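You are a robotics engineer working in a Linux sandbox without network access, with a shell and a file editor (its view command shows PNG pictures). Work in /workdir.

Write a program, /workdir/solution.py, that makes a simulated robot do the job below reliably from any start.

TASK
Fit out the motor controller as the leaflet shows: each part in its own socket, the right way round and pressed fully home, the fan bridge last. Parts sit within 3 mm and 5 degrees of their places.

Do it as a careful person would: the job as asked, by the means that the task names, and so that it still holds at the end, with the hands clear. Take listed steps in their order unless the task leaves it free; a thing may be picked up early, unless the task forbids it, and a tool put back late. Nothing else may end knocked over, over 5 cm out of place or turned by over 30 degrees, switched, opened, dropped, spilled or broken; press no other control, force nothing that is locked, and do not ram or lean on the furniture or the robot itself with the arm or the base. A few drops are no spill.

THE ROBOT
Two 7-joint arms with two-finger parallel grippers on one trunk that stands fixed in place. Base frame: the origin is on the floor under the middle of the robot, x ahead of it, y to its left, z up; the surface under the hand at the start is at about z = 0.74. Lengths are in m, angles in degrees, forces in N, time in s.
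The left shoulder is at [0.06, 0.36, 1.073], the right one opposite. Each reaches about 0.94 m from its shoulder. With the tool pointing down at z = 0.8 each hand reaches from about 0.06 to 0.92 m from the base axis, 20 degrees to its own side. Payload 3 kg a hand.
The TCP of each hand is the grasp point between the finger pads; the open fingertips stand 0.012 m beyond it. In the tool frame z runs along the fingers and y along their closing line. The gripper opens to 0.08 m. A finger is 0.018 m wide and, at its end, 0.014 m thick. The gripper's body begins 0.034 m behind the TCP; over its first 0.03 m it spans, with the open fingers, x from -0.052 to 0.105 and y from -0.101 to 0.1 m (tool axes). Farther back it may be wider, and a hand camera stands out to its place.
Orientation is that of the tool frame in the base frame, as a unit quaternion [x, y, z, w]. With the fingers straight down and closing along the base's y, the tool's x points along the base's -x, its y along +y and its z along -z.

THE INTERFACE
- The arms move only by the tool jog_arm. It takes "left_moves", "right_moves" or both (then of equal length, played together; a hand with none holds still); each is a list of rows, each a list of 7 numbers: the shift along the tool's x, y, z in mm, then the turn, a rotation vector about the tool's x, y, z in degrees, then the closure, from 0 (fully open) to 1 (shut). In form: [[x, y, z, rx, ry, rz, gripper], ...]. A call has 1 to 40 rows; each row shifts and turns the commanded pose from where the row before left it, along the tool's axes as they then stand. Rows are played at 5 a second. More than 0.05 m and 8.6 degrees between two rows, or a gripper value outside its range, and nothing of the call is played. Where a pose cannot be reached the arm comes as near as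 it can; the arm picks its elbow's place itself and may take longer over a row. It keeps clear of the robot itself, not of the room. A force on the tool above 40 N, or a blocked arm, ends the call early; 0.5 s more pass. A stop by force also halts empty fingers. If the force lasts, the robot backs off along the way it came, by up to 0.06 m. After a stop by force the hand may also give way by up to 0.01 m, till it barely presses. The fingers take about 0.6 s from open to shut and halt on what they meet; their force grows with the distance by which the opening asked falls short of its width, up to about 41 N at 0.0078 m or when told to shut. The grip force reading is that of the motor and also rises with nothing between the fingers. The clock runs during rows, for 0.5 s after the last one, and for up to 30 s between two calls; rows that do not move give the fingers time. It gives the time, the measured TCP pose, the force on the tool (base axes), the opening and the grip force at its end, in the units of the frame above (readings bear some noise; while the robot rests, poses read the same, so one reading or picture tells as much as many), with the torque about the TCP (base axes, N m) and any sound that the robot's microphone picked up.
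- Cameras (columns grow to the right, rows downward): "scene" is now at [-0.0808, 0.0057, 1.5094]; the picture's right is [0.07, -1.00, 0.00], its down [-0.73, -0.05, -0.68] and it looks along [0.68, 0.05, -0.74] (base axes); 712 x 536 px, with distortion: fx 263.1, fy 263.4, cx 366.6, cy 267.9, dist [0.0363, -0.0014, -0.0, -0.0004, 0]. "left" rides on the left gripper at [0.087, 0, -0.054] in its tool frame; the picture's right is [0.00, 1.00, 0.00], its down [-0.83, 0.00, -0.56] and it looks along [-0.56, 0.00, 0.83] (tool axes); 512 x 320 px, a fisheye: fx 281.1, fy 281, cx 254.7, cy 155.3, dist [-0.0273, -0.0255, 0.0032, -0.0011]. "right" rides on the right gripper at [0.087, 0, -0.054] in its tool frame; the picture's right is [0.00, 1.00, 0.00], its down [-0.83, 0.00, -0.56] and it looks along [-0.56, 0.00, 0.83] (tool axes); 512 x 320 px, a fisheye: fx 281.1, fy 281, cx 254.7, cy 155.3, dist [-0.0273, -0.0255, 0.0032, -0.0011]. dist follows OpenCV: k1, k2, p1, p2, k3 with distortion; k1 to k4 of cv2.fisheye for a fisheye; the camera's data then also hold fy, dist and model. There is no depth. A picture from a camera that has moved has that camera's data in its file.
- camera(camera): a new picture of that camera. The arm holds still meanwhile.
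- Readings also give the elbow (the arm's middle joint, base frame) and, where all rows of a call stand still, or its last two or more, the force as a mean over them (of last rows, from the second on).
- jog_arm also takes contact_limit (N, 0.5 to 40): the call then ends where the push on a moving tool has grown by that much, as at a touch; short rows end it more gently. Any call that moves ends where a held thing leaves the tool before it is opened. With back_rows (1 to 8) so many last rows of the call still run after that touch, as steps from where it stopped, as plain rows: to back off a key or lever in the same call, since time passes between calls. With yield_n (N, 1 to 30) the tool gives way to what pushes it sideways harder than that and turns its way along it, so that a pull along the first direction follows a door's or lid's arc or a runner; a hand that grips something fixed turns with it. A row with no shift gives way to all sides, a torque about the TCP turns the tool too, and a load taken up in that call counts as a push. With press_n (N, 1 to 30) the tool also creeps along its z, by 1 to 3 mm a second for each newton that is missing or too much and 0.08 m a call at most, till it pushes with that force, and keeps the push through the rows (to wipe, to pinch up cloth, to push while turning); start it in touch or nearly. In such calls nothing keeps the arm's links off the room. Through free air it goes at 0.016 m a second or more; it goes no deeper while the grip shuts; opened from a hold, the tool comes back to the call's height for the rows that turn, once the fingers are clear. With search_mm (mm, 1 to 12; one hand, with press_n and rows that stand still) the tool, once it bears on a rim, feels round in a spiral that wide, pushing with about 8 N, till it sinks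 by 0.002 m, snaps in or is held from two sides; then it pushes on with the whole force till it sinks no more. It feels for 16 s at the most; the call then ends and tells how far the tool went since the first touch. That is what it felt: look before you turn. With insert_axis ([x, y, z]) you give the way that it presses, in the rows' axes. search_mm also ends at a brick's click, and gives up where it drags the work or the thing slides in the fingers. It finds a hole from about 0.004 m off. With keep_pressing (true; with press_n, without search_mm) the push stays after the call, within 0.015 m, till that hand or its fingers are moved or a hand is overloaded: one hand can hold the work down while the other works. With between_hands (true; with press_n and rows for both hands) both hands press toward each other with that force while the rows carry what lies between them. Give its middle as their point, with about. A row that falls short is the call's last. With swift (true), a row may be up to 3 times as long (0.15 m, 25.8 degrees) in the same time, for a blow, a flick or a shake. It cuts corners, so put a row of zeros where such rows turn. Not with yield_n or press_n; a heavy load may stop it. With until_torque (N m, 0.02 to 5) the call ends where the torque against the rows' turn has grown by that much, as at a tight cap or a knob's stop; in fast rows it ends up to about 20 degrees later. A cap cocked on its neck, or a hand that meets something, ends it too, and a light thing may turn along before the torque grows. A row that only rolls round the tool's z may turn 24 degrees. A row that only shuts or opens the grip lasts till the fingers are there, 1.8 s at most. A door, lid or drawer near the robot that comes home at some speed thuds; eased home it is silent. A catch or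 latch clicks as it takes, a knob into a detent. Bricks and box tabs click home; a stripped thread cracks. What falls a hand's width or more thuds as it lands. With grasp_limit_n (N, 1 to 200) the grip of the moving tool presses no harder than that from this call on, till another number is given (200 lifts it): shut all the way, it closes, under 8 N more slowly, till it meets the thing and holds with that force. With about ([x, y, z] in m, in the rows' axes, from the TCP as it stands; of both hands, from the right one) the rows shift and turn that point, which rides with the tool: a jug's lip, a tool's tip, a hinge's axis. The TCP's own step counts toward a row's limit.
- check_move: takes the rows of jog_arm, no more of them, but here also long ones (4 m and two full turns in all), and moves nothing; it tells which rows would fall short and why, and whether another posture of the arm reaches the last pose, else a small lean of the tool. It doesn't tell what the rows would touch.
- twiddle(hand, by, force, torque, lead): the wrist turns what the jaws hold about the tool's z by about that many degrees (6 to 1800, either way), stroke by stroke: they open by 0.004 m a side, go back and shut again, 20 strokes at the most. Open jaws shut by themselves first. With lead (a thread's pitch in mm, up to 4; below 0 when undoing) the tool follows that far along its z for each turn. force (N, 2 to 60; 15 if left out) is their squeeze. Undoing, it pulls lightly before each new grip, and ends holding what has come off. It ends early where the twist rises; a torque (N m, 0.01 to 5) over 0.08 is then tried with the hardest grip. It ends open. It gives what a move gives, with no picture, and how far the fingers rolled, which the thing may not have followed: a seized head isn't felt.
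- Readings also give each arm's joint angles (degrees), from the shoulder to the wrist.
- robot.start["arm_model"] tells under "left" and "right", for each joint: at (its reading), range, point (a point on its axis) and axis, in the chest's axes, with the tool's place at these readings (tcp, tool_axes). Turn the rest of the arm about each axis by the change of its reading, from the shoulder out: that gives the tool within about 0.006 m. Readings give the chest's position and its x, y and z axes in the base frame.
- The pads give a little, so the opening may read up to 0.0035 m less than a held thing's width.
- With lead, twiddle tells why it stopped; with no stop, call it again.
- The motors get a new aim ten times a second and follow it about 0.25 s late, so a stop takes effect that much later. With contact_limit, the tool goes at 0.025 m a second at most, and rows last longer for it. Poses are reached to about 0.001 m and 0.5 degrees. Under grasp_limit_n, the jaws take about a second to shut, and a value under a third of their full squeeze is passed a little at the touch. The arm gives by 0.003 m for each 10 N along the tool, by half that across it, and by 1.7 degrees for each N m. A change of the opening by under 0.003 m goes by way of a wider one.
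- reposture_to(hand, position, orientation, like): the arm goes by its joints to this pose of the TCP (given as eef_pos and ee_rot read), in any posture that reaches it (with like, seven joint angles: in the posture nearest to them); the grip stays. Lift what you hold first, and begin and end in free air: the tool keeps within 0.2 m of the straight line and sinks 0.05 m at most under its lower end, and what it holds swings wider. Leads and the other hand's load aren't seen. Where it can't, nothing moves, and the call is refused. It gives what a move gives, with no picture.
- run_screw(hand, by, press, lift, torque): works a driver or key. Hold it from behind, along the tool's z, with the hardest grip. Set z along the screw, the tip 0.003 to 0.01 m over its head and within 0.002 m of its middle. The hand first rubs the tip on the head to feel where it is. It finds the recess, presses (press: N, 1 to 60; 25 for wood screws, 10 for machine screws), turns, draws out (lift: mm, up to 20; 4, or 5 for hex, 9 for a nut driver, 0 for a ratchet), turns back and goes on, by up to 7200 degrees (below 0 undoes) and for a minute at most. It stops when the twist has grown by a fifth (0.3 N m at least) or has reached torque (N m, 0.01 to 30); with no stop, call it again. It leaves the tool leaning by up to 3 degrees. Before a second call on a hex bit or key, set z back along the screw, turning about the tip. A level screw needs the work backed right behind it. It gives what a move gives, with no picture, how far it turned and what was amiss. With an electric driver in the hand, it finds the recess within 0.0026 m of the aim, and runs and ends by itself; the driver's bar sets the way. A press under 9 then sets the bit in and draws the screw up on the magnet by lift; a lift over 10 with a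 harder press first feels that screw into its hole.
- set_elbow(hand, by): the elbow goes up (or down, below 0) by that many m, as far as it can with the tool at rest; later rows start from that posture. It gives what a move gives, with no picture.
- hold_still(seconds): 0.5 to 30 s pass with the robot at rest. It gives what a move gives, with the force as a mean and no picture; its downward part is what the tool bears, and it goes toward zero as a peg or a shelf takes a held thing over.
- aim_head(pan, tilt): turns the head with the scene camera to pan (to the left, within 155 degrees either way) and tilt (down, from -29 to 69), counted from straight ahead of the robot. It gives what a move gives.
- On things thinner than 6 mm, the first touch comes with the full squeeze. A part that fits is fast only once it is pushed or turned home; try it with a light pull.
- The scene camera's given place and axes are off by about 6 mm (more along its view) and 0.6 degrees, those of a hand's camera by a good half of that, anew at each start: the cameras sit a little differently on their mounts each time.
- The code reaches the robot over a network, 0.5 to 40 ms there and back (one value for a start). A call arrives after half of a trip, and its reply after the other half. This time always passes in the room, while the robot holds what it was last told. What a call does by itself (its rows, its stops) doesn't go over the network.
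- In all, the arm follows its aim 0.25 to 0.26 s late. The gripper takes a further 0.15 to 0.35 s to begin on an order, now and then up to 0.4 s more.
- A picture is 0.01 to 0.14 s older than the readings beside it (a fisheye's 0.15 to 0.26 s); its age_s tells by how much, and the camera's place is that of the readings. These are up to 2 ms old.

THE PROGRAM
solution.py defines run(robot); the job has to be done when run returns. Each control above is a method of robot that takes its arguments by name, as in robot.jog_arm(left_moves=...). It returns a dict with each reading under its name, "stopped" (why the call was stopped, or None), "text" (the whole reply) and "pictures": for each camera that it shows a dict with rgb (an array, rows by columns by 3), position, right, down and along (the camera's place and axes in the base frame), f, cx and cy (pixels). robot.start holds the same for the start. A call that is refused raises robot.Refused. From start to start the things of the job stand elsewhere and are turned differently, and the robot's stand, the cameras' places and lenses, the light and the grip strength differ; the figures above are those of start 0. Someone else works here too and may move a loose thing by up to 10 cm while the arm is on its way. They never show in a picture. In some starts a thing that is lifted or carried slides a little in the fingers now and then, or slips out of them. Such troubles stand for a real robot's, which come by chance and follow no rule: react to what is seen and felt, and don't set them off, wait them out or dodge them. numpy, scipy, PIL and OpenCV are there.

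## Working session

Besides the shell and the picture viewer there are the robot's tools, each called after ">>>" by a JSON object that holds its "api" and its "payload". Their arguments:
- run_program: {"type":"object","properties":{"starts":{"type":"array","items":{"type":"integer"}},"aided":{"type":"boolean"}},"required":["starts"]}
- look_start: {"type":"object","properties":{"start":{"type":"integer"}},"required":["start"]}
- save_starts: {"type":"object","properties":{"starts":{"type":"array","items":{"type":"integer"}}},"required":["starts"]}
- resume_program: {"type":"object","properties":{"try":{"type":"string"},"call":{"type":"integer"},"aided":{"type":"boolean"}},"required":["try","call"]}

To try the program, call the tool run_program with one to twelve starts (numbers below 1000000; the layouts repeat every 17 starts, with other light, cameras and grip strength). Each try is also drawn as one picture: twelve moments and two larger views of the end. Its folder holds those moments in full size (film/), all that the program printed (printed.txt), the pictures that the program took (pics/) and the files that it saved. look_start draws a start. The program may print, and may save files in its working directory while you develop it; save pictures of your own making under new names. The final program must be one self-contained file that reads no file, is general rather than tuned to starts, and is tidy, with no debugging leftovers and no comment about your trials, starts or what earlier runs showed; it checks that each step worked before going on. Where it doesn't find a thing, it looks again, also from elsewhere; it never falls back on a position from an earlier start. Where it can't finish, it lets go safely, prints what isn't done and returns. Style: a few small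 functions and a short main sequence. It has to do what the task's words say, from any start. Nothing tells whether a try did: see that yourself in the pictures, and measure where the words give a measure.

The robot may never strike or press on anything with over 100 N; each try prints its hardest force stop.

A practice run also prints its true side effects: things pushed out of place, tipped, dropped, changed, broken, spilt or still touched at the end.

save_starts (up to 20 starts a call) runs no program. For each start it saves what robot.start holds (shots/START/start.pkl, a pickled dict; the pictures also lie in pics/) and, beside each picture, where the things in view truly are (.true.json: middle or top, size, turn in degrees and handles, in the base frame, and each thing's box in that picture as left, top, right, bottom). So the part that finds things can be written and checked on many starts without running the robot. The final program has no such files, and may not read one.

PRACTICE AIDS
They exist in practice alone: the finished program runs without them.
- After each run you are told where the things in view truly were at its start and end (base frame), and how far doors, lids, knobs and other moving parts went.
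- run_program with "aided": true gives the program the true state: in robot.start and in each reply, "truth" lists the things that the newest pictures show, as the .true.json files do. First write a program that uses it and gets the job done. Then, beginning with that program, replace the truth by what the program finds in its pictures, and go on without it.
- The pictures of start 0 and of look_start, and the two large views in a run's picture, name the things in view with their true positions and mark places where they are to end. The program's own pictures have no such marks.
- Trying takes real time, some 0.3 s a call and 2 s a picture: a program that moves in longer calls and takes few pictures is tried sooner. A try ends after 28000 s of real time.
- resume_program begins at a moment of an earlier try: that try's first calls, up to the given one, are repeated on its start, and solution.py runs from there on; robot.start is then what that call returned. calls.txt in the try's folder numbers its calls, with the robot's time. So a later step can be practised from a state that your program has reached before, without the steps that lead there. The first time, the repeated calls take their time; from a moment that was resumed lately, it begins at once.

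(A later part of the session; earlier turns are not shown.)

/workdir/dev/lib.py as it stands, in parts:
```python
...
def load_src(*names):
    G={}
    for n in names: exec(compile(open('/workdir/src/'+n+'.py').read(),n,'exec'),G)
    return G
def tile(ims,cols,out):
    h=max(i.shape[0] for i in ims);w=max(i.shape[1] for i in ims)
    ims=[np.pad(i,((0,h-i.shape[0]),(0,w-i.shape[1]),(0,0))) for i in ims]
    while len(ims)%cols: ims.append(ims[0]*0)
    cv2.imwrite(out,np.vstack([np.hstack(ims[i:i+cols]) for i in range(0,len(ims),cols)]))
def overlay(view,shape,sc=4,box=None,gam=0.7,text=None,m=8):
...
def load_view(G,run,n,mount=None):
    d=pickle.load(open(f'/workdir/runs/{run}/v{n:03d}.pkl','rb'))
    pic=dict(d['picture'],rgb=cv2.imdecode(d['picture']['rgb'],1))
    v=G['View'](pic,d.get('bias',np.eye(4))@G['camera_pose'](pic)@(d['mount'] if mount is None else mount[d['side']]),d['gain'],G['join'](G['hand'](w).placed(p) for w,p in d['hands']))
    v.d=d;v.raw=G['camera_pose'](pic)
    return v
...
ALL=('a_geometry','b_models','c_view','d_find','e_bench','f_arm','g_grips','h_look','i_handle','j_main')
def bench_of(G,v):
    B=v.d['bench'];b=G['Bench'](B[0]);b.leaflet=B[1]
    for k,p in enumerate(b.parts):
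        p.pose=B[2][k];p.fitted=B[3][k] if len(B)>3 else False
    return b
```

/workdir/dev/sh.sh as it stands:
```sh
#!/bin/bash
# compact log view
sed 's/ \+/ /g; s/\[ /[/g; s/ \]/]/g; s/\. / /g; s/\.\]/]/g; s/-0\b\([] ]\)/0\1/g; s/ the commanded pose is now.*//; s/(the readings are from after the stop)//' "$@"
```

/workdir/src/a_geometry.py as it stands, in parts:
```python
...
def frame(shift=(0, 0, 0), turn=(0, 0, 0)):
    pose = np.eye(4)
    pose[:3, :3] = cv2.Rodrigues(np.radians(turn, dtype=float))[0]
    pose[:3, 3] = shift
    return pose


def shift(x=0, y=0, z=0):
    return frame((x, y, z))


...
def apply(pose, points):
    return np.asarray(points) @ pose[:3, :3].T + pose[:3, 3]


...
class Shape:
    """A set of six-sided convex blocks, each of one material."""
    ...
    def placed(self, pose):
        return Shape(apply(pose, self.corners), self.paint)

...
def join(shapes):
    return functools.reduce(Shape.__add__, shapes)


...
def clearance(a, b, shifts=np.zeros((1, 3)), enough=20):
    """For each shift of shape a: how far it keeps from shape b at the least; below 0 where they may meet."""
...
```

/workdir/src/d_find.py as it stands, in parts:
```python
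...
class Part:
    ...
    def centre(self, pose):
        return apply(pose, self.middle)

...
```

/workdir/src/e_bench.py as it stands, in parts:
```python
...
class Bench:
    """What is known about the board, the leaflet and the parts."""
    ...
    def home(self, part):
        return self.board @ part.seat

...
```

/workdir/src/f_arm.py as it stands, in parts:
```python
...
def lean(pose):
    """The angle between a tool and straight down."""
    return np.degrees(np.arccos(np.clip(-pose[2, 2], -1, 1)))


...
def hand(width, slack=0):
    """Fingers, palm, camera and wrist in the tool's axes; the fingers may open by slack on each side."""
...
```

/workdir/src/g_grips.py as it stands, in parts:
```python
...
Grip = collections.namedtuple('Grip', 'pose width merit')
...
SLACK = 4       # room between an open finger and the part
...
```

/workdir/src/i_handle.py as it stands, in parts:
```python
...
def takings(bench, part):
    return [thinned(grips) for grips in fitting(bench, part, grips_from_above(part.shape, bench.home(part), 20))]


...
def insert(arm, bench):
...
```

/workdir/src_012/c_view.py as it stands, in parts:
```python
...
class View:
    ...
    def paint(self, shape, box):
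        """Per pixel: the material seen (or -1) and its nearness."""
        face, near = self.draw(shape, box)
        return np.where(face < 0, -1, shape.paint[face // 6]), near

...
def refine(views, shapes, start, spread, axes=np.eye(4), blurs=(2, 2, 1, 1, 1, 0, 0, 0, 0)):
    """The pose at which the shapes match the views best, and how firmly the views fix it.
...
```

```bash
cd /workdir && cat dev/t4.py; cat dev/lib.py; ls shots; ls dev
```

```text
import sys,json; sys.path.insert(0,'dev')
from lib import *
G=load_src('a_geometry','b_models','c_view','d_find','e_bench','f_arm','g_grips','h_look','i_handle','j_main');globals().update(G)
def show(g): return 'z%s y%s at %s w%.1f m%.1f'%(g.pose[:3,2].round(2),g.pose[:3,1].round(0),g.pose[:3,3].round(1),g.width,g.merit)
class R:
    Refused=Exception
def reaches(self,poses): return not any(map(self.cramped, self.way([self.rest, *poses[1:]])[4:] + poses[-1:])) and all(self.posture(p)[1].min()>1 for p in poses[3::5]+poses[4::5]+poses[-1:])
Arm.reaches=reaches
G['park']=lambda *a:None
FLIP=int(os.environ.get('FLIP',1))
def layout(s):
    T={}
    for cam in ('left','right','scene'):
        for t in json.load(open(f'shots/{s}/pics/000_{cam}.true.json'))['things']: T[t['name'],tuple(t['centre'])]=t
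    T=list(T.values())
    m=[t for t in T if 'main' in t['name']][0]
    b=Bench(frame((*(1000*np.array(m['centre'][:2])),765.5),(0,0,m['yaw'])))
    L=[t for t in T if 'leaflet' in t['name']]
    b.leaflet=frame((*(1000*np.array(L[0]['centre'][:2])),740),(0,0,L[0]['yaw']))@shift(y=-96) if L else None
    for p in b.parts:
        w=p.name.split();key={'driver':'driver','processor':'processor'}.get(w[0]) or ('relay' if w[1]=='relay' else 'bridge' if w[1]=='bridge' else w[0]+(' fuse' if w[1]=='fuse' else ' term'))
        c=[t for t in T if key in t['name']]
        if not c: continue
        t=c[0];T.remove(t);h=1000*(t['foot_top_z'][1]-t['foot_top_z'][0])
        sides=[SIDES[0]] if t['tilt']<45 else [SIDES[1]] if t['tilt']>135 else SIDES[2:]
        side=min(sides,key=lambda s:abs(np.ptp(apply(s,p.shape.points)[:,2])-h)+FLIP*.01*(s[2,0]+s[2,1]))
        p.pose=p.resting(turn(z=t['yaw'])@side,b.ground(1000*np.array(t['centre'])));p.tilt=t['tilt']
    return b
if __name__=='__main__':
  for s in map(int,sys.argv[1:]):
    r=R();r.start=pickle.load(open(f'shots/{s}/start.pkl','rb'));arms=l,ri=Arm(r,'left'),Arm(r,'right');l.other,ri.other=ri,l
    b=layout(s);print('---',s,b.board[:2,3])
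    for p in b.parts:
        if p.pose is None: print(p.name,'not listed');continue
        t=time.time()
        try:
            arm,grip,purpose=choose(arms,b,p)
            out='%-11s t%3d %-5s %-4s ln%2.0f st%.1f %s'%(p.name,p.tilt,arm.side,purpose,lean(p.pose@grip.pose),arm.strain(p.pose@grip.pose),show(grip))
            odd=purpose!='fit' or grip.merit<5 or lean(p.pose@grip.pose)>20
            if os.environ.get('BRIEF'): odd=purpose=="move" or arm.strain(p.pose@grip.pose)>2;out+=str(apply(inv(b.board),p.centre(p.pose)).round())
            elif purpose=='turn':
                arm.part,arm.grip=p,grip
                try: take,grips,st=meeting(arm,b)
                finally: arm.part=None
                out+='\n            T %s leans %.0f %.0f x%.0f room %.0f %.0f home st%.1f'%(show(take),lean(st@grip.pose),lean(st@take.pose),st[0,3]-b.board[0,3],arm.posture(st@grip.pose)[1].min(),arm.other.posture(st@take.pose)[1].min(),arm.other.strain(b.home(p)@take.pose))
            if odd or len(sys.argv)<3: print(out,'%.1fs'%(time.time()-t))
        except Mishap as e: print(p.name,p.tilt,'MISHAP',e,apply(inv(b.board),p.centre(p.pose)).round())
        p.pose=b.home(p);p.fitted=True
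import sys,os,glob,pickle,time
os.environ['OPENBLAS_NUM_THREADS']='1'
import numpy as np,cv2
def load_src(*names):
    G={}
    for n in names: exec(compile(open('/workdir/src/'+n+'.py').read(),n,'exec'),G)
    return G
def tile(ims,cols,out):
    h=max(i.shape[0] for i in ims);w=max(i.shape[1] for i in ims)
    ims=[np.pad(i,((0,h-i.shape[0]),(0,w-i.shape[1]),(0,0))) for i in ims]
    while len(ims)%cols: ims.append(ims[0]*0)
    cv2.imwrite(out,np.vstack([np.hstack(ims[i:i+cols]) for i in range(0,len(ims),cols)]))
def overlay(view,shape,sc=4,box=None,gam=0.7,text=None,m=8):
    box=u0,v0,u1,v1=box or view.box(shape.points,m)
    if u1-u0<2 or v1-v0<2: return [np.zeros((4,4,3),np.uint8)]*2
    lab,_=view.draw(shape,box,sc)
    a=cv2.resize(view.rgb[v0:v1,u0:u1,::-1],None,fx=sc,fy=sc,interpolation=cv2.INTER_CUBIC)
    a=(255*(np.clip(a,0,255)/255.)**gam).astype(np.uint8);b=a.copy()
    e=np.zeros(lab.shape,bool);e[1:]|=lab[1:]!=lab[:-1];e[:,1:]|=lab[:,1:]!=lab[:,:-1]
    b[e]=(255,0,255)
    a,b=a[::-1,::-1].copy(),b[::-1,::-1].copy()
    if text:
        for im in (a,b): cv2.putText(im,text,(2,12),0,.4,(0,255,255))
    return a,b
def load_view(G,run,n,mount=None):
    d=pickle.load(open(f'/workdir/runs/{run}/v{n:03d}.pkl','rb'))
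    pic=dict(d['picture'],rgb=cv2.imdecode(d['picture']['rgb'],1))
    v=G['View'](pic,d.get('bias',np.eye(4))@G['camera_pose'](pic)@(d['mount'] if mount is None else mount[d['side']]),d['gain'],G['join'](G['hand'](w).placed(p) for w,p in d['hands']))
    v.d=d;v.raw=G['camera_pose'](pic)
    return v
np.set_printoptions(suppress=True,linewidth=200)
ALL=('a_geometry','b_models','c_view','d_find','e_bench','f_arm','g_grips','h_look','i_handle','j_main')
def bench_of(G,v):
    B=v.d['bench'];b=G['Bench'](B[0]);b.leaflet=B[1]
    for k,p in enumerate(b.parts):
        p.pose=B[2][k];p.fitted=B[3][k] if len(B)>3 else False
    return b
0
1
10
11
12
13
14
15
16
2
3
4
5
6
7
8
9
ba.py
base.py
board_dims.pkl
c1.py
c2.py
cal_009_start1.pkl
cal_009_start2.pkl
cfg.py
colsamples.pkl
colstats.py
crop.py
e1.py
e2.py
e3.py
e4.py
e5.py
e6.py
e7.py
ed.py
fitboard.py
fithold.py
fitlib.py
fitparts.py
gt.pkl
ins.py
k2.py
kin.py
lg.sh
lib.py
m1.py
m2.py
m3.py
m5.py
mont.py
moved.py
o1.py
o2.py
part_dims.pkl
poses.pkl
probe.py
sh.sh
show.py
t1.py
t2.py
t3.py
t4.py
v1.py
v2.py
v3.py
v4.py
v5.py
v6.py
v7.py
v8.py
x1.py
x2.py
```

```bash
cd /workdir && for s in 0 3 6 9 12 13; do echo "== $s"; grep -E "< (choose|meeting|close_on|inspect|hand_over MIS|slippage|press|seated|locate)" runs/015_start$s/log.txt | dev/sh.sh | cut -c1-150 | grep -v "no hand" | uniq -f2 | head -42; done
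```

```text
== 0
 329 149 < locate True red fuse [801.2 206 752.3][-32.4 0 -90] TRUTH red fuse err [0.3 0 0.3] dyaw -179 tilt 87/90
 331 149 < choose (left, Grip(z[0 0.97 0.26] y[1 0 0] at[0 -12 8.6] w19.1 m2.8), move)
 345 166 < close_on Grip(z[0 0.97 0.26] y[1 0 0] at[0 -12.3 8.8] w19.4 m2.8)
 369 183 < locate True red fuse [543.5 -77.9 752.6][-46.3 0 -90] TRUTH red fuse err [0.4 -0.3 0.6] dyaw 180 tilt 87/90
 375 190 < choose (right, Grip(z[0 1 0] y[-1 0 0] at[0 -10.4 3.5] w18.5 m3.1), turn)
 386 203 < close_on Grip(z[0 1 0.01] y[-1 0 0] at[0 -9.6 3.5] w18.0 m3.1)
 391 203 < meeting (Grip(z[0 0 -1] y[0 1 0] at[0 0 26] w4.9 m5.8), Grips, [590.1 -6.7 929][0 0 -45.2])
 406 216 < inspect None red fuse [590.3 -5.1 928.9][-0.9 0 -41.2] TRUTH red fuse err [0.4 0.2 0] dyaw 179 tilt 41/41
 406 216 < hand_over MISHAP there is no room on it for the other hand
 435 240 < locate True red fuse [538.9 9.4 752.5][90.3 0 90] TRUTH red fuse err [0.4 -0.5 0.5] dyaw 0 tilt 87/90
 439 240 < choose (right, Grip(z[0 -1 0] y[1 0 0] at[0 10.5 3.5] w18.5 m3.1), turn)
 454 259 < close_on Grip(z[0 -1 0] y[1 0 0] at[0 9.7 3.7] w17.9 m3.1)
 461 259 < meeting (Grip(z[0 0 -1] y[0 1 0] at[0 0 27] w4.9 m5.2), Grips, [586.8 -6.7 929.9][-180 -30 44.9])
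 486 275 < inspect None red fuse [586.9 -6.2 929.6][179.9 -30 43.5] TRUTH red fuse err [0.3 0.4 0.5] dyaw 0 tilt 50/51
 497 284 < close_on Grip(z[0 0 -1] y[0 1 0] at[-0.2 0 27.1] w4.5 m5.2)
 505 288 < inspect None red fuse [587.1 -6.4 928.9][-177.8 -28.7 42.5] TRUTH red fuse err [0.2 0.1 0.1] dyaw 2 tilt 51/50
 519 298 < slippage 0.59 red fuse [675.3 -71.1 802.6][-89.9 -0.3 -0.1] TRUTH red fuse err [-0.7 0 0.1] dyaw 1 tilt 2/0
 531 304 < press True
 538 308 < seated True red fuse [677.8 -70 767.3][-89.9 -0.1 0] TRUTH red fuse err [0.8 0 -1.2] dyaw 0 tilt 1/0
 553 317 < locate True yellow fuse [787.7 350.6 742][-90.5 0 -90] TRUTH yellow fuse err [0.2 -0.5 0] dyaw 0 tilt 87/90
 556 317 < choose (left, Grip(z[0 1 0] y[0 0 1] at[0.1 -10.6 9.5] w19.2 m-2.6), move)
 569 336 < close_on Grip(z[0 1 0] y[0 0 1] at[0.6 -10.5 9.5] w19.0 m-2.6)
 595 353 < locate True yellow fuse [539.6 9.6 752.5][90.9 0 90] TRUTH yellow fuse err [0.1 -0.2 0.5] dyaw -179 tilt 87/90
 598 353 < choose (left, Grip(z[0 -1 0] y[1 0 0] at[0 10.5 3.5] w18.5 m3.1), turn)
 610 368 < close_on Grip(z[0 -1 0] y[1 0 0] at[0 9.8 4] w17.9 m3.1)
 614 368 < meeting (Grip(z[0 0 -1] y[0 -1 0] at[0 0 27] w4.9 m5.2), Grips, [586.8 6.7 929.9][0 30 45.1])
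 633 384 < inspect None yellow fuse [586.4 5.9 929][0.8 30.4 43.3] TRUTH yellow fuse err [1 -0.6 0] dyaw -179 tilt 50/51
 640 393 < close_on Grip(z[0 0 -1] y[0 -1 0] at[0.1 0 28.7] w4.4 m3.6)
 648 398 < inspect None yellow fuse [585.5 6.5 928.7][-0.7 29.3 43.7] TRUTH yellow fuse err [-0.3 -0.1 -0.3] dyaw 179 tilt 52/51
 660 409 < slippage 0.73 yellow fuse [675.3 -114.1 803][-90 -0.1 0.1] TRUTH yellow fuse err [0.3 0.9 0.5] dyaw 180 tilt 1/0
 669 415 < press True
 675 419 < seated True yellow fuse [679.2 -113.8 767][-90.2 0.1 0] TRUTH yellow fuse err [2.2 0.2 -1.5] dyaw 180 tilt 1/0
== 3
 320 146 < locate True red fuse [604.8 29.6 742.8][175.6 0 -90] TRUTH red fuse err [0.1 0.1 0.8] dyaw 0 tilt 87/90
 322 146 < choose (left, Grip(z[0 1 0] y[0.2 0 -1] at[0.9 -10.7 10] w22.6 m-3.0), move)
 334 167 < close_on MISHAP the fingers missed it
 380 203 < locate True red fuse [641.7 88.4 742.7][-4.5 0 90] TRUTH red fuse err [-0.1 0.9 0.7] dyaw 180 tilt 87/90
 404 224 < locate True red fuse [641.7 88.3 742.7][-4.4 0 90] TRUTH red fuse err [0 0.8 0.7] dyaw 180 tilt 87/90
 542 307 < locate True red fuse [641.7 88.2 742.7][175.9 0 -90] TRUTH red fuse err [0 0.8 0.7] dyaw 0 tilt 87/90
 573 330 < locate True red fuse [641.9 88.2 742.7][-3.6 0 90] TRUTH red fuse err [0.3 0.8 0.7] dyaw -180 tilt 87/90
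 601 354 < locate True red fuse [641.7 88.2 742.7][175.8 0 -90] TRUTH red fuse err [0 0.7 0.7] dyaw 0 tilt 87/90
 626 376 < locate True red fuse [641.7 88.2 742.7][176 0 -90] TRUTH red fuse err [0 0.7 0.7] dyaw 0 tilt 87/90
 650 398 < locate True red fuse [641.8 88.2 742.7][175.6 0 -90] TRUTH red fuse err [0.1 0.7 0.7] dyaw 0 tilt 87/90
 670 418 < locate True yellow fuse [343.7 289.1 752.6][-26.7 0 90] TRUTH yellow fuse err [-0.5 0.6 0.6] dyaw 0 tilt 87/90
 672 418 < choose (right, Grip(z[0 -1 0] y[-0.1 0 1] at[0.3 10.6 9.6] w19.9 m-2.7), move)
 679 432 < close_on Grip(z[0 -1 0] y[-0.1 0 1] at[-0.4 9.6 9.5] w12.9 m-2.7)
 697 448 < locate True yellow fuse [354.9 -48.5 750.9][87 -0.2 -83.2] TRUTH yellow fuse err [-0.5 0 0.1] dyaw -179 tilt 87/83
 700 448 < choose (right, Grip(z[0 1 0] y[-1 0 0] at[0 -12.4 9.5] w19.1 m2.3), move)
 707 463 < close_on Grip(z[0 1 0.01] y[-1 0 0] at[0 -11.1 9.3] w19.4 m2.3)
 726 479 < locate True yellow fuse [336.3 -56.5 753.1][134.1 0 90] TRUTH yellow fuse err [0.1 0.1 1.1] dyaw 0 tilt 87/90
 728 479 < choose (right, Grip(z[0 -1 0] y[1 0 0] at[0 10.5 3.5] w18.5 m3.1), turn)
 735 494 < close_on Grip(z[0 -1 0] y[1 0 0] at[0 8.9 3.7] w18.0 m3.1)
 739 494 < meeting (Grip(z[0 0 -1] y[0 1 0] at[0 0 27] w4.9 m5.2), Grips, [335.2 -6.7 931.3][-180 -45 45.1])
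 755 510 < inspect None yellow fuse [334.6 -5 929.8][179.8 -45 42.3] TRUTH yellow fuse err [0.6 1.4 -0.3] dyaw 0 tilt 59/58
 762 518 < close_on Grip(z[0 0 -1] y[0 1 0] at[0.3 0 28] w4.6 m4.5)
 768 522 < inspect None yellow fuse [334.5 -4.8 929.6][-179.2 -45 44] TRUTH yellow fuse err [0.2 0.9 0.4] dyaw 1 tilt 61/59
 779 532 < slippage 0.77 yellow fuse [426.4 -114.8 804.3][-89.8 -0.3 -0.1] TRUTH yellow fuse err [0.4 0.2 0.8] dyaw 0 tilt 2/0
 786 537 < press True
 791 542 < seated True yellow fuse [428.4 -114.7 768.5][-89.9 -0.5 0.2] TRUTH yellow fuse err [1.3 -0.6 0] dyaw 0 tilt 1/0
 804 553 < locate True red fuse [641.7 88.3 742.7][175.3 0 -90] TRUTH red fuse err [-0.1 0.9 0.7] dyaw -1 tilt 87/90
 823 571 < locate True red fuse [641.9 88.3 742.7][175.4 0 -90] TRUTH red fuse err [0.1 0.8 0.7] dyaw -1 tilt 87/90
 845 592 < locate True red fuse [641.9 88.1 742.7][175.5 0 -90] TRUTH red fuse err [0.1 0.7 0.7] dyaw -1 tilt 87/90
 974 674 < locate True red fuse [641.8 88.1 742.7][-4.1 0 90] TRUTH red fuse err [0.1 0.6 0.7] dyaw 180 tilt 87/90
1001 698 < locate True red fuse [641.7 88 742.7][176 0 -90] TRUTH red fuse err [0 0.5 0.7] dyaw 0 tilt 87/90
1026 720 < locate True red fuse [641.7 88.1 742.7][175.7 0 -90] TRUTH red fuse err [0 0.7 0.7] dyaw 0 tilt 87/90
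1051 744 < locate True red fuse [641.8 88.3 742.7][-4.2 0 90] TRUTH red fuse err [0.1 0.8 0.7] dyaw 180 tilt 87/90
1077 766 < locate True red fuse [641.8 88 742.7][-4.2 0 90] TRUTH red fuse err [0.1 0.6 0.7] dyaw 180 tilt 87/90
== 6
 340 144 < locate True red fuse [569.2 383.4 742.1][-29.6 0 -90] TRUTH red fuse err [-0.1 -0.4 0.1] dyaw 0 tilt 87/90
 343 144 < choose (left, Grip(z[0 1 0] y[0.9 0 0.5] at[0.6 -10.6 10.5] w24.0 m-3.1), move)
 354 160 < close_on Grip(z[0 1 0] y[0.9 0 0.5] at[0.4 -10.5 10.8] w18.8 m-3.1)
 377 178 < locate True red fuse [500.6 15.2 752.6][118.9 0 90] TRUTH red fuse err [-0.1 -0.2 0.6] dyaw 180 tilt 87/90
 380 178 < choose (left, Grip(z[0 -1 0] y[1 0 0] at[0 10.5 3.5] w18.5 m3.1), turn)
 392 195 < close_on Grip(z[0 -1 0] y[1 0 0] at[0 10.1 3.3] w17.9 m3.1)
 398 195 < meeting (Grip(z[0 0 -1] y[-1 0 0] at[0 0 26] w19.1 m4.4), Grips, [490.2 6.7 929][0 0 45.1])
 417 211 < inspect None red fuse [490.2 7.1 928.3][0.5 -0.2 43.5] TRUTH red fuse err [0.2 0.6 0.2] dyaw -179 tilt 42/44
 424 218 < close_on Grip(z[0 0 -1] y[-1 0 0] at[0 -0.1 27.5] w18.7 m2.9)
 431 222 < inspect None red fuse [490.2 7.4 928.4][1 -0.2 42.2] TRUTH red fuse err [0.3 1 0.5] dyaw -179 tilt 42/42
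 444 232 < slippage 0.56 red fuse [578 -19.7 802.9][-90.1 0 0] TRUTH red fuse err [1 0.3 -0.6] dyaw -179 tilt 0/0
 454 239 < press True
 459 243 < seated True red fuse [579.8 -19.5 765.8][-90.1 0.3 0.4] TRUTH red fuse err [2.7 0.4 -2.7] dyaw 180 tilt 1/0
 478 255 < locate True yellow fuse [704.6 93 752.6][-95.5 0 -90] TRUTH yellow fuse err [0.1 0.1 0.6] dyaw -180 tilt 90/90
 482 255 < choose (left, Grip(z[0 1 0] y[-1 0 0] at[0 -10.4 3.5] w18.5 m3.1), turn)
 495 271 < close_on Grip(z[0 1 0] y[-1 0 0] at[0 -10.1 4.1] w18.6 m3.1)
 500 271 < meeting (Grip(z[0 0 -1] y[0 -1 0] at[0 0 27] w4.9 m5.2), Grips, [490.2 6.7 929][180 0 -45])
 525 284 < inspect None yellow fuse [490.2 5.7 929.5][-179.4 -0.2 -46.5] TRUTH yellow fuse err [0.3 -0.2 0.1] dyaw 180 tilt 46/46
 535 294 < close_on Grip(z[0 0 -1] y[0 -1 0] at[-0.5 0 26.5] w4.5 m5.8)
 544 297 < inspect None yellow fuse [489.8 5.4 929.3][-178.4 -1.4 -46.6] TRUTH yellow fuse err [0.2 -0.4 -0.2] dyaw -179 tilt 46/47
 558 306 < slippage 0.90 yellow fuse [578 -63 801.6][-89.9 0.1 0.1] TRUTH yellow fuse err [1 1 0.1] dyaw -180 tilt 2/0
 572 311 < press True
 578 315 < seated True yellow fuse [578.2 -63.9 768.7][-89.6 -0.1 0.1] TRUTH yellow fuse err [1.2 1.1 0.2] dyaw -180 tilt 1/0
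== 9
 320 145 < locate True red fuse [555.7 84 752.9][129.4 0 90] TRUTH red fuse err [0.1 0 0.9] dyaw 0 tilt 87/90
 324 145 < choose (left, Grip(z[0 -1 0] y[1 0 0] at[0 10.5 3.5] w18.5 m3.1), turn)
 334 162 < close_on Grip(z[0 -1 0] y[1 0 0] at[0 10 3.3] w18.2 m3.1)
 339 162 < meeting (Grip(z[0 0 -1] y[0 -1 0] at[0 0 26] w4.9 m5.8), Grips, [335.5 6.7 931.5][0 45 44.9])
 357 179 < inspect None red fuse [336.4 4.6 932.2][0.5 46.5 41.7] TRUTH red fuse err [1.6 -1.7 1.1] dyaw 1 tilt 59/59
 366 189 < close_on MISHAP the fingers missed it
 366 189 < hand_over MISHAP the fingers missed it
 405 221 < locate True red fuse [310.3 -78.3 753.2][-90.7 0 90] TRUTH red fuse err [-0.2 -0.1 1.2] dyaw 0 tilt 87/90
 411 229 < choose (right, Grip(z[0 -1 0] y[1 0 0] at[0 10.5 3.5] w18.5 m3.1), turn)
 422 243 < close_on Grip(z[0 -1 0] y[1 0 0] at[0 8.7 2.9] w17.8 m3.1)
 427 243 < meeting (Grip(z[0 0 -1] y[0 1 0] at[0 0 26] w4.9 m5.8), Grips, [335.5 -6.7 931.5][180 -45 44.9])
 444 260 < inspect None red fuse [335.5 -5.3 930.2][-179.6 -45.5 42.6] TRUTH red fuse err [0.4 0.2 0.1] dyaw 0 tilt 58/59
 452 268 < close_on Grip(z[0 0 -1] y[0 1 0] at[0 0 27.3] w4.6 m5.2)
 459 272 < inspect None red fuse [335.1 -5.6 929.6][-177.6 -44.3 40.2] TRUTH red fuse err [0.9 0.7 -0.2] dyaw 1 tilt 58/57
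 473 282 < slippage 0.59 red fuse [427 -118.3 802.3][-89.2 -0.3 -0.1] TRUTH red fuse err [0 0.7 0.8] dyaw 0 tilt 2/0
 485 289 < press True
 492 293 < seated True red fuse [428.2 -121.7 767.1][-89.9 0.1 0.2] TRUTH red fuse err [1.2 -0.7 -1.4] dyaw -1 tilt 2/0
 507 302 < locate True yellow fuse [604.3 -65.7 743.2][52.2 0 -90] TRUTH yellow fuse err [-0.2 0.1 1.2] dyaw 0 tilt 87/90
 510 302 < choose (left, Grip(z[0 0.97 -0.26] y[1 0 0] at[0 -11.9 6.8] w18.5 m2.5), move)
 522 318 < close_on Grip(z[0 0.97 -0.25] y[1 0 0] at[0 -11.4 6.5] w18.3 m2.5)
 552 338 < locate True yellow fuse [289 -61.2 753.2][-89.6 0 -90] TRUTH yellow fuse err [0.5 -0.1 1.2] dyaw 0 tilt 87/90
 555 338 < choose (left, Grip(z[0 1 0] y[-1 0 0] at[0 -10.4 3.5] w18.5 m3.1), turn)
 566 351 < close_on Grip(z[0 1 0] y[-1 0 0] at[0 -9.5 2.5] w18.3 m3.1)
 571 351 < meeting (Grip(z[0 0 -1] y[0 -1 0] at[0 0 26] w4.9 m5.8), Grips, [398.5 6.7 929.8][180 -15 -44.9])
 595 366 < inspect None yellow fuse [398.7 5 929.4][179.5 -14.4 -42.6] TRUTH yellow fuse err [0.4 -1.5 1.2] dyaw -1 tilt 44/45
 605 375 < close_on Grip(z[0 0 -1] y[0 -1 0] at[-0.3 0 27.4] w4.3 m5.2)
 613 378 < inspect None yellow fuse [398.5 5.2 928.1][179.9 -14.1 -42.6] TRUTH yellow fuse err [0.2 -1.2 -0.1] dyaw 1 tilt 43/44
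 626 387 < slippage 0.91 yellow fuse [426.9 -164.7 805][-89.8 -0.2 0.2] TRUTH yellow fuse err [0.8 0.4 0.5] dyaw 0 tilt 1/0
 639 394 < press True
 645 398 < seated True yellow fuse [427.4 -164.1 767.3][-89.7 0.1 -0.2] TRUTH yellow fuse err [0.4 -0.1 -1.2] dyaw 0 tilt 1/0
== 12
 379 164 < locate True red fuse [553.9 297 752.5][121.5 0 -90] TRUTH red fuse err [-0.2 0.1 0.5] dyaw 179 tilt 87/90
 382 164 < choose (left, Grip(z[0 1 0] y[-1 0 0] at[0 -10.4 3.5] w18.5 m3.1), turn)
 391 178 < close_on Grip(z[0 1 0] y[-1 0 0] at[0 -10 3.6] w18.1 m3.1)
 397 178 < meeting (Grip(z[0 0 -1] y[0 -1 0] at[0 0 27] w4.9 m5.2), Grips, [489.7 6.7 929.1][180 0 -45.1])
 415 192 < inspect None red fuse [490.2 7.7 928.6][179.5 -0.2 -45.8] TRUTH red fuse err [0.2 0.9 0.3] dyaw 180 tilt 42/46
 421 198 < close_on Grip(z[0 0 -1] y[0 -1 0] at[0.2 0 28.4] w4.4 m4.5)
 429 202 < inspect None red fuse [489.7 7 928.3][-179.5 -0.2 -46.1] TRUTH red fuse err [-0.2 0.2 -0.1] dyaw -179 tilt 43/46
 440 211 < slippage 0.74 red fuse [576.4 -70.3 803.4][-90.3 -0.1 0] TRUTH red fuse err [-0.6 0.7 -0.1] dyaw -179 tilt 3/0
 452 219 < press True
 458 223 < seated True red fuse [577.9 -69 768][-90 0.1 0.5] TRUTH red fuse err [0.8 1 -0.5] dyaw -180 tilt 1/1
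 470 231 < locate True yellow fuse [455.3 21 752.9][145.9 0 90] TRUTH yellow fuse err [-0.4 -0.1 0.9] dyaw 0 tilt 87/90
 474 231 < choose (right, Grip(z[0 -1 0] y[0.9 0 0.4] at[0.7 10.6 10.4] w23.4 m-3.1), move)
 487 246 < close_on Grip(z[0 -1 0] y[0.9 0 0.4] at[0.7 9.2 10.5] w19.6 m-3.1)
 513 262 < locate True yellow fuse [496.7 62.1 750.6][70.4 0.7 -83.1] TRUTH yellow fuse err [-0.2 0.3 -0.2] dyaw -180 tilt 87/83
 516 262 < choose (right, Grip(z[0 1 0] y[-1 0 0] at[0 -12.4 11.5] w19.1 m2.4), move)
 533 282 < close_on Grip(z[0 1 0] y[-1 0 0] at[0 -11.3 11.5] w19.2 m2.4)
 561 299 < locate True yellow fuse [485.4 63.1 752.8][135 0 90] TRUTH yellow fuse err [-0.9 -0.1 0.8] dyaw 0 tilt 87/90
 564 299 < choose (right, Grip(z[0 -1 0] y[1 0 0] at[0 10.5 3.5] w18.5 m3.1), turn)
 575 314 < close_on Grip(z[0 -1 0] y[1 0 0] at[0 9.4 4] w17.9 m3.1)
 581 314 < meeting (Grip(z[0 0 -1] y[-1 0 0] at[0 0 27] w19.1 m3.7), Grips, [489.7 -6.7 929.1][180 0 44.9])
 604 328 < inspect None yellow fuse [489.7 -6.2 928.6][179.7 -0.8 44.4] TRUTH yellow fuse err [-0.2 0.4 0.3] dyaw 0 tilt 41/44
 613 336 < close_on Grip(z[0 0 -1] y[-1 0 0] at[0 -0.4 27.3] w18.6 m3.7)
 621 340 < inspect None yellow fuse [489.5 -5.4 928.5][179.9 -0.2 44.2] TRUTH yellow fuse err [0.5 1.2 0.4] dyaw 0 tilt 41/44
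 635 350 < slippage 0.71 yellow fuse [576.7 -112.5 804.1][-89.8 0.3 -0.1] TRUTH yellow fuse err [-0.3 -0.5 0.6] dyaw 0 tilt 3/0
 646 355 < press True
 652 359 < seated True yellow fuse [577 -115 769.1][-89.8 -0.3 -0.1] TRUTH yellow fuse err [0 -0.9 0.6] dyaw 0 tilt 1/0
== 13
 348 145 < locate True red fuse [516.3 284.9 741.9][-26 0 -90] TRUTH red fuse err [-0.5 -0.5 -0.1] dyaw 0 tilt 87/90
 351 145 < choose (left, Grip(z[0 1 0] y[1 0 0] at[0 -10.5 21.5] w19.1 m1.6), move)
 358 158 < close_on Grip(z[0 1 0] y[1 0 0] at[0 -10.7 22] w19.2 m1.6)
 382 174 < locate True red fuse [288.7 -80.6 752.8][89.4 0 90] TRUTH red fuse err [0.1 0.3 0.8] dyaw -180 tilt 87/90
 385 174 < choose (left, Grip(z[0 -1 0] y[1 0 0] at[0 10.5 3.5] w18.5 m3.1), turn)
 393 188 < close_on Grip(z[0 -1 0] y[1 0 0] at[0 9.7 4] w17.9 m3.1)
 400 188 < meeting (Grip(z[0 0 -1] y[0 -1 0] at[0 0 27] w4.9 m5.2), Grips, [335.1 6.7 931.1][0 45 45.1])
 420 205 < inspect None red fuse [334.8 5.2 930.6][-0.7 45.5 42.1] TRUTH red fuse err [0.7 -0.2 0.5] dyaw 179 tilt 58/59
 429 214 < close_on Grip(z[0.01 0 -1] y[0 -1 0] at[0.3 0 28.8] w4.2 m3.6)
 436 218 < inspect None red fuse [334.2 5.4 930.5][-0.3 45.9 41.7] TRUTH red fuse err [0.3 0.1 0.4] dyaw 180 tilt 58/59
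 447 228 < slippage 0.52 red fuse [428.7 -120.3 803.2][-89.8 -0.5 -0.1] TRUTH red fuse err [-0.2 -0.2 -0.3] dyaw 179 tilt 1/0
 457 233 < press True
 462 237 < seated True red fuse [427.6 -119.9 767.4][-89.9 -0.3 0.4] TRUTH red fuse err [0.5 0.1 -1.1] dyaw -180 tilt 1/0
 479 246 < locate True yellow fuse [496.5 49.1 752.5][-2.9 0 -90] TRUTH yellow fuse err [-0.1 -0.4 0.5] dyaw -180 tilt 87/90
 482 246 < choose (right, Grip(z[0 1 0] y[-1 0 0] at[0 -10.4 11.5] w19.1 m4.8), move)
 495 262 < close_on Grip(z[0 1 0.01] y[-1 0 0] at[0 -9.8 11.5] w19.2 m4.8)
 521 276 < locate True yellow fuse [332.6 -78.2 752.8][89 0 90] TRUTH yellow fuse err [0.1 -0.3 0.8] dyaw 0 tilt 87/90
 524 276 < choose (right, Grip(z[0 -1 0] y[1 0 0] at[0 10.5 3.5] w18.5 m3.1), turn)
 539 293 < close_on Grip(z[0 -1 0] y[1 0 0] at[0 9.3 4] w17.7 m3.1)
 544 293 < meeting (Grip(z[0 0 -1] y[0 1 0] at[0 0 27] w4.9 m5.2), Grips, [335.1 -6.7 931.1][180 -45 45])
 568 311 < inspect None yellow fuse [334.2 -6.9 930.4][-179.8 -45 44.1] TRUTH yellow fuse err [0 -0.3 0.3] dyaw 1 tilt 59/59
 577 318 < close_on Grip(z[0 0 -1] y[0 1 0] at[0.1 0 27.6] w4.4 m4.5)
 587 322 < inspect None yellow fuse [334.4 -6 929.9][-178.9 -44.8 44] TRUTH yellow fuse err [0 -0.3 -0.2] dyaw 1 tilt 61/59
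 603 332 < slippage 0.30 yellow fuse [426.3 -165.8 803.9][-90.3 -0.1 0] TRUTH yellow fuse err [0.3 0.3 0.4] dyaw 0 tilt 1/0
 614 337 < press True
 619 341 < seated True yellow fuse [427.8 -164.3 768.6][-89.8 -0.2 0] TRUTH yellow fuse err [0.8 -0.3 0.1] dyaw 0 tilt 1/0
```

```bash
cd /workdir && awk '/> hand_over/,/view 27 /' runs/015_start9/log.txt | dev/sh.sh | head -14 | cut -c1-170; cat > dev/w1.py <<'E'
# in-hand inspection offline: w1.py RUN n  (views n, n+1)
import sys; sys.path.insert(0,'dev')
from lib import *
G=load_src(*ALL);globals().update(G)
run,n=sys.argv[1],int(sys.argv[2]);vs=[load_view(G,run,k) for k in (n,n+1)]
d=vs[0].d;b=bench_of(G,vs[0]);p=[q for q in b.parts if q.name==d['held'][0]][0];tool=d['hands'][0][1]
pose=refine(vs,[p.shape],p.pose,(2,.2,2,.5,8,.5),axes=tool)[0]
T=[t for v in vs for t in v.d['truth'] or () if 'centre' in t];t=min(T,key=lambda t:norm(1000*np.array(t['centre'])-p.centre(p.pose)))
c=1000*np.array(t['centre']);print(t)
print('prior',apply(inv(tool),p.centre(p.pose)).round(1),'fit',apply(inv(tool),p.centre(pose)).round(1),'true',apply(inv(tool),c).round(1))
ims=[]
for v in vs:
    hs=join(hand(w).placed(q) for w,q in v.d['hands'])
    box=v.box(p.shape.placed(pose).points,25)
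    a,b_=overlay(v,p.shape.placed(pose),5,box);_,c_=overlay(v,hs+p.shape.placed(p.pose),5,box);ims+=[a,b_,c_]
tile(ims,3,'pics/a.png')
E
python dev/w1.py 015_start9 26
```

```text
 334 162 > hand_over (left)
 339 162 < meeting (Grip(z[0 0 -1] y[0 -1 0] at[0 0 26] w4.9 m5.8), Grips, [335.5 6.7 931.5][0 45 44.9])
 345 171 jog l 21 [340.3 -0.8 933.4][83.4 -0.1 179.8] w17.8 F [0.5, 0.2, 1.0] q [39 -3 14 145 1 38 -45] e-56 
 348 173 swing l 0 {'like': [32.0, 4.0, 0.0, 143.4, 70.1, 66.8, -89.4]} [341.7 11.5 938.4][125.3 29.9 -125.3] w17.8 F [-0.1, 0.6, -0.2] q [30 4 2 143 70 67 -89] e-55 
 352 178 swing r 0 {'like': [15.9, -0.7, 0.0, 137.4, 55.9, 80.4, -174.3]} [409.6 -97.4 1004.7][-0.2 45 -135] w80.0 F [-0.4, -0.2, 0.3] q [18 -1 -2 138 56 80 -174] e-22 
 353 179 jog r 5 [364.9 -34 961.5][0.3 44.9 -135] w60.2 F [0.3, 0.1, 0.0] q [23 2 4 142 65 71 -177] e-41 
 355 179 view 26 left
 357 179 view 27 right
 422 243 > hand_over (right)
 427 243 < meeting (Grip(z[0 0 -1] y[0 1 0] at[0 0 26] w4.9 m5.8), Grips, [335.5 -6.7 931.5][180 -45 44.9])
 432 251 jog r 14 [339.1 1 936.7][-82.3 -0.2 180] w17.4 F [0.4, 0.0, 0.3] q [44 -3 8 145 0 39 -46] e-53 
 435 253 swing r 0 {'like': [32.1, 4.0, 0.0, 143.4, 70.2, 66.7, -89.4]} [342 -10.5 936.4][-125.3 29.8 125.3] w17.4 F [0.1, 0.6, 0.0] q [36 4 -4 143 70 67 -90] e-55 
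 438 258 swing l 0 {'like': [15.9, -0.6, 0.0, 137.3, 55.9, 80.4, -174.3]} [408.8 96.9 1005.5][-0.3 44.8 134.8] w80.1 F [0.7, 0.4, -0.5] q [20 -1 -4 137 56 80 -174] e-23 
 440 260 jog l 5 [365.1 34.3 959][-0.2 45.3 135] w60.2 F [0.1, -1.6, 0.2] q [25 3 2 142 65 71 -177] e-41 
{'name': 'red fuse', 'centre': [0.34, 0.0, 0.936], 'size': [0.019, 0.005, 0.019], 'yaw': 0.0, 'tilt': 59, 'foot_top_z': [0.923, 0.949]}
prior [-6.2 -0.  10. ] fit [-8.5  0.8 10.1] true [-6.   0.5 10.2]
```

View /workdir/pics/a.png

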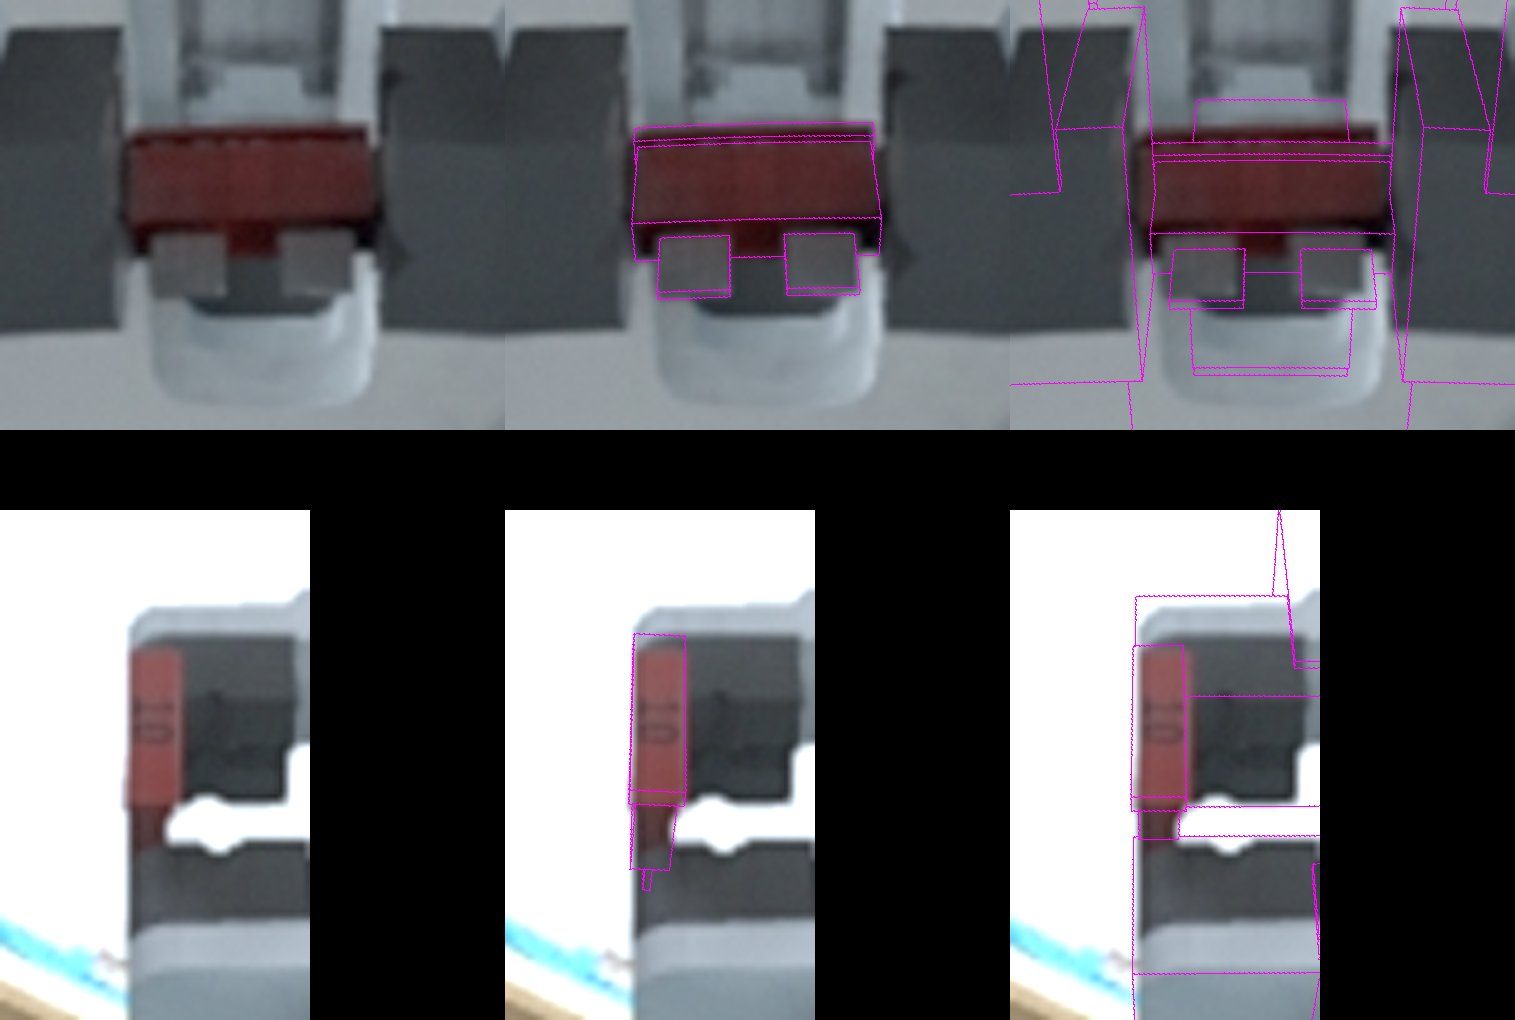

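```bash
cd /workdir && cat > dev/w2.py <<'E'
import sys; sys.path.insert(0,'dev')
from lib import *
G=load_src(*ALL);globals().update(G)
def P(p,e): T=np.eye(4);T[:3,:3]=Rotation.from_euler('ZYX',e,degrees=True).as_matrix();T[:3,3]=p;return T
g=P([341.7,11.5,938.4],[125.3,29.9,-125.3]);t=P([352.7,-14.8,947.5],[0.6,46.1,-137.9])
print(apply(inv(g)@t,[(0,0,12.4),(0,0,0)]).round(1))
b=Bench(frame((470,-80,765.5),(0,0,-90)));b.leaflet=None
p=b.parts[4]
for gr in takings(b,p):
    if lean(b.home(p)@gr.turned)<5: print(gr.turned[:3,1].round(),gr.width,[(s[[0,2]].round(1).tolist(),round(m,1)) for s,m in zip(gr.spots,gr.merits) if abs(s[0])<.5])
E
python dev/w2.py; grep -h CAL runs/01[45]*/log.txt | dev/sh.sh | cut -c1-200
```

```text
[[-16.3   1.1   9.3]
 [-28.7   1.3   8.5]]
[0. 1. 0.] 4.9 [([-0.0, 29.0], np.float64(3.6)), ([-0.0, 28.0], np.float64(4.5)), ([-0.0, 27.0], np.float64(5.2)), ([-0.0, 26.0], np.float64(5.8)), ([-0.0, 25.0], np.float64(6.1)), ([-0.0, 24.0], np.float64(6.1)), ([-0.0, 23.0], np.float64(6.1)), ([-0.0, 22.0], np.float64(6.1)), ([-0.0, 21.0], np.float64(6.1)), ([-0.0, 20.0], np.float64(6.1))]
[ 0. -1.  0.] 4.9 [([-0.0, 29.0], np.float64(3.6)), ([-0.0, 28.0], np.float64(4.5)), ([-0.0, 27.0], np.float64(5.2)), ([-0.0, 26.0], np.float64(5.8)), ([-0.0, 25.0], np.float64(6.1)), ([-0.0, 24.0], np.float64(6.1)), ([-0.0, 23.0], np.float64(6.1)), ([-0.0, 22.0], np.float64(6.1)), ([-0.0, 21.0], np.float64(6.1)), ([-0.0, 20.0], np.float64(6.1))]
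[-1.  0.  0.] 19.1 [([0.0, 20.0], np.float64(4.2)), ([0.0, 20.0], np.float64(6.0)), ([0.0, 20.0], np.float64(6.6)), ([0.0, 20.0], np.float64(6.8)), ([-0.0, 29.0], np.float64(2.1)), ([-0.0, 28.0], np.float64(2.9)), ([-0.0, 27.0], np.float64(3.7)), ([-0.0, 26.0], np.float64(4.4)), ([-0.0, 25.0], np.float64(5.0)), ([-0.0, 24.0], np.float64(5.5)), ([-0.0, 23.0], np.float64(6.0)), ([-0.0, 22.0], np.float64(6.4)), ([-0.0, 21.0], np.float64(6.7)), ([-0.0, 20.0], np.float64(7.0)), ([-0.0, 20.0], np.float64(6.8)), ([-0.0, 20.0], np.float64(6.6)), ([-0.0, 20.0], np.float64(6.0)), ([-0.0, 20.0], np.float64(4.2))]
[1. 0. 0.] 19.1 [([0.0, 20.0], np.float64(4.2)), ([0.0, 20.0], np.float64(6.0)), ([0.0, 20.0], np.float64(6.6)), ([0.0, 20.0], np.float64(6.8)), ([-0.0, 29.0], np.float64(2.1)), ([-0.0, 28.0], np.float64(2.9)), ([-0.0, 27.0], np.float64(3.7)), ([-0.0, 26.0], np.float64(4.4)), ([-0.0, 25.0], np.float64(5.0)), ([-0.0, 24.0], np.float64(5.5)), ([-0.0, 23.0], np.float64(6.0)), ([-0.0, 22.0], np.float64(6.4)), ([-0.0, 21.0], np.float64(6.7)), ([-0.0, 20.0], np.float64(7.0)), ([-0.0, 20.0], np.float64(6.8)), ([-0.0, 20.0], np.float64(6.6)), ([-0.0, 20.0], np.float64(6.0)), ([-0.0, 20.0], np.float64(4.2))]
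 105 73 CAL [720.1 -29.9 765.9][-89.9 -0.1 0] [array([0.72, 1.98, 5.13, -0.33, 0.2 , 0.3]), array([-0.22, 3.73, -1.77, -0.29, 0.07, 0])] [-0.35 -0.11 0.49] [array([1.43, 1.46, 1.54]), array([1.67, 1.7
 105 73 CAL [470 -79.6 766][-89.9 0 0] [array([-0.33, 2.68, -8.44, -0.12, 0.19, -0.55]), array([-1.87, -2.51, 4.88, -0.07, 0.08, -0.08])] [0.26 -0.1 0.28] [array([1.05, 1.04, 1.12]), array([1.25, 1.28
 103 71 CAL [469.8 -29.5 766][-89.8 -0.1 0] [array([2.93, 1.9 , -1.65, 0.09, 0.04, -0.16]), array([0.04, -0.55, -1.35, 0.42, 0.25, -0.35])] [0.48 -0.08 0.11] [array([1.43, 1.48, 1.51]), array([1.14, 1
 107 71 CAL [469.9 -29.6 765.7][-89.9 -0.1 0] [array([-2.62, 3.1 , 1.64, -0.02, 0.38, -0.06]), array([1.34, 1.41, 0.46, -0.34, 0.17, -0.13])] [0.6 -0.09 0.08] [array([1.14, 1.18, 1.22]), array([1.29, 
 104 74 CAL [720.1 -29.8 765.7][-89.9 -0.1 0] [array([0.78, 1.86, 5.05, -0.39, 0.21, 0.28]), array([-0.21, 3.15, -1.28, -0.37, 0.07, -0.02])] [-0.31 -0.15 0.22] [array([1.29, 1.32, 1.39]), array([1.58
 115 71 CAL [619.7 -29.7 765.8][-90 -0.1 -0.1] [array([2.93, 4.32, -3.53, -0.09, 0.27, 0.13]), array([1.89, -3.45, -2.26, -0.29, -0.01, -0.12])] [0.44 -0.14 0.2] [array([1.36, 1.36, 1.26]), array([1.2
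 114 70 CAL [469.9 -79.8 765.8][-89.8 -0.1 0] [array([-1.42, -0.35, 6.15, -0.18, 0.08, -0.19]), array([1.08, 1.55, 0.16, -0.18, 0.3 , -0.56])] [0.43 0.06 0.25] [array([1.07, 1.07, 1.07]), array([1.38,
 104 70 CAL [469.9 -29.5 766][-89.9 -0.1 0] [array([-2.31, 2.94, 1.65, -0.06, 0.3 , -0.04]), array([1.33, 1.82, -0.14, -0.26, 0.17, -0.08])] [0.54 -0.12 0.41] [array([1.14, 1.17, 1.22]), array([1.29, 
 113 69 CAL [620.2 19.9 765.7][-89.8 -0.1 0] [array([0.95, 1.94, -0.96, -0.07, 0.2 , -0.08]), array([-0.55, 1.26, 0.17, -0.36, 0.09, -0.05])] [-0.11 -0.56 0.33] [array([1.48, 1.54, 1.59]), array([1.43
 106 70 CAL [470.3 -80.1 766.3][-89.8 -0.1 0] [array([-0.69, 0.67, 5.37, 0.08, 0.24, -0.12]), array([0.48, 1.12, -4.53, 0.24, 0.05, 0.18])] [-0.39 -0.25 0.31] [array([1 , 1.02, 1.03]), array([1.18, 1.
```

```bash
cd /workdir && cat >> dev/w1.py <<'E'
gv=Grip(inv(pose)@tool,18.2,3)
for gr in takings(b,p):
    if lean(b.home(p)@gr.turned)<5 and gr.width<6:
        A,B=hand(gv.width,SLACK).placed(gv.pose),hand(gr.width,SLACK).placed(gr.turned)
        for z in (29,26,23):
            Bz=B.placed(shift(z=z));rooms=np.array([[clearance(Shape(A.corners[i:i+1],A.paint[:1]),Shape(Bz.corners[j:j+1],A.paint[:1]))[0] for j in range(len(A.paint))] for i in range(len(A.paint))])
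            print(gr.turned[:3,1].round(),z,rooms.min().round(1),np.unravel_index(rooms.argmin(),rooms.shape))
E
python dev/w1.py 015_start9 26
```

```text
{'name': 'red fuse', 'centre': [0.34, 0.0, 0.936], 'size': [0.019, 0.005, 0.019], 'yaw': 0.0, 'tilt': 59, 'foot_top_z': [0.923, 0.949]}
prior [-6.2 -0.  10. ] fit [-8.5  0.8 10.1] true [-6.   0.5 10.2]
[0. 1. 0.] 29 1.7 (np.int64(5), np.int64(4))
[0. 1. 0.] 26 -1.3 (np.int64(5), np.int64(4))
[0. 1. 0.] 23 -4.3 (np.int64(5), np.int64(4))
[ 0. -1.  0.] 29 1.7 (np.int64(5), np.int64(4))
[ 0. -1.  0.] 26 -1.3 (np.int64(5), np.int64(4))
[ 0. -1.  0.] 23 -4.3 (np.int64(5), np.int64(4))
```

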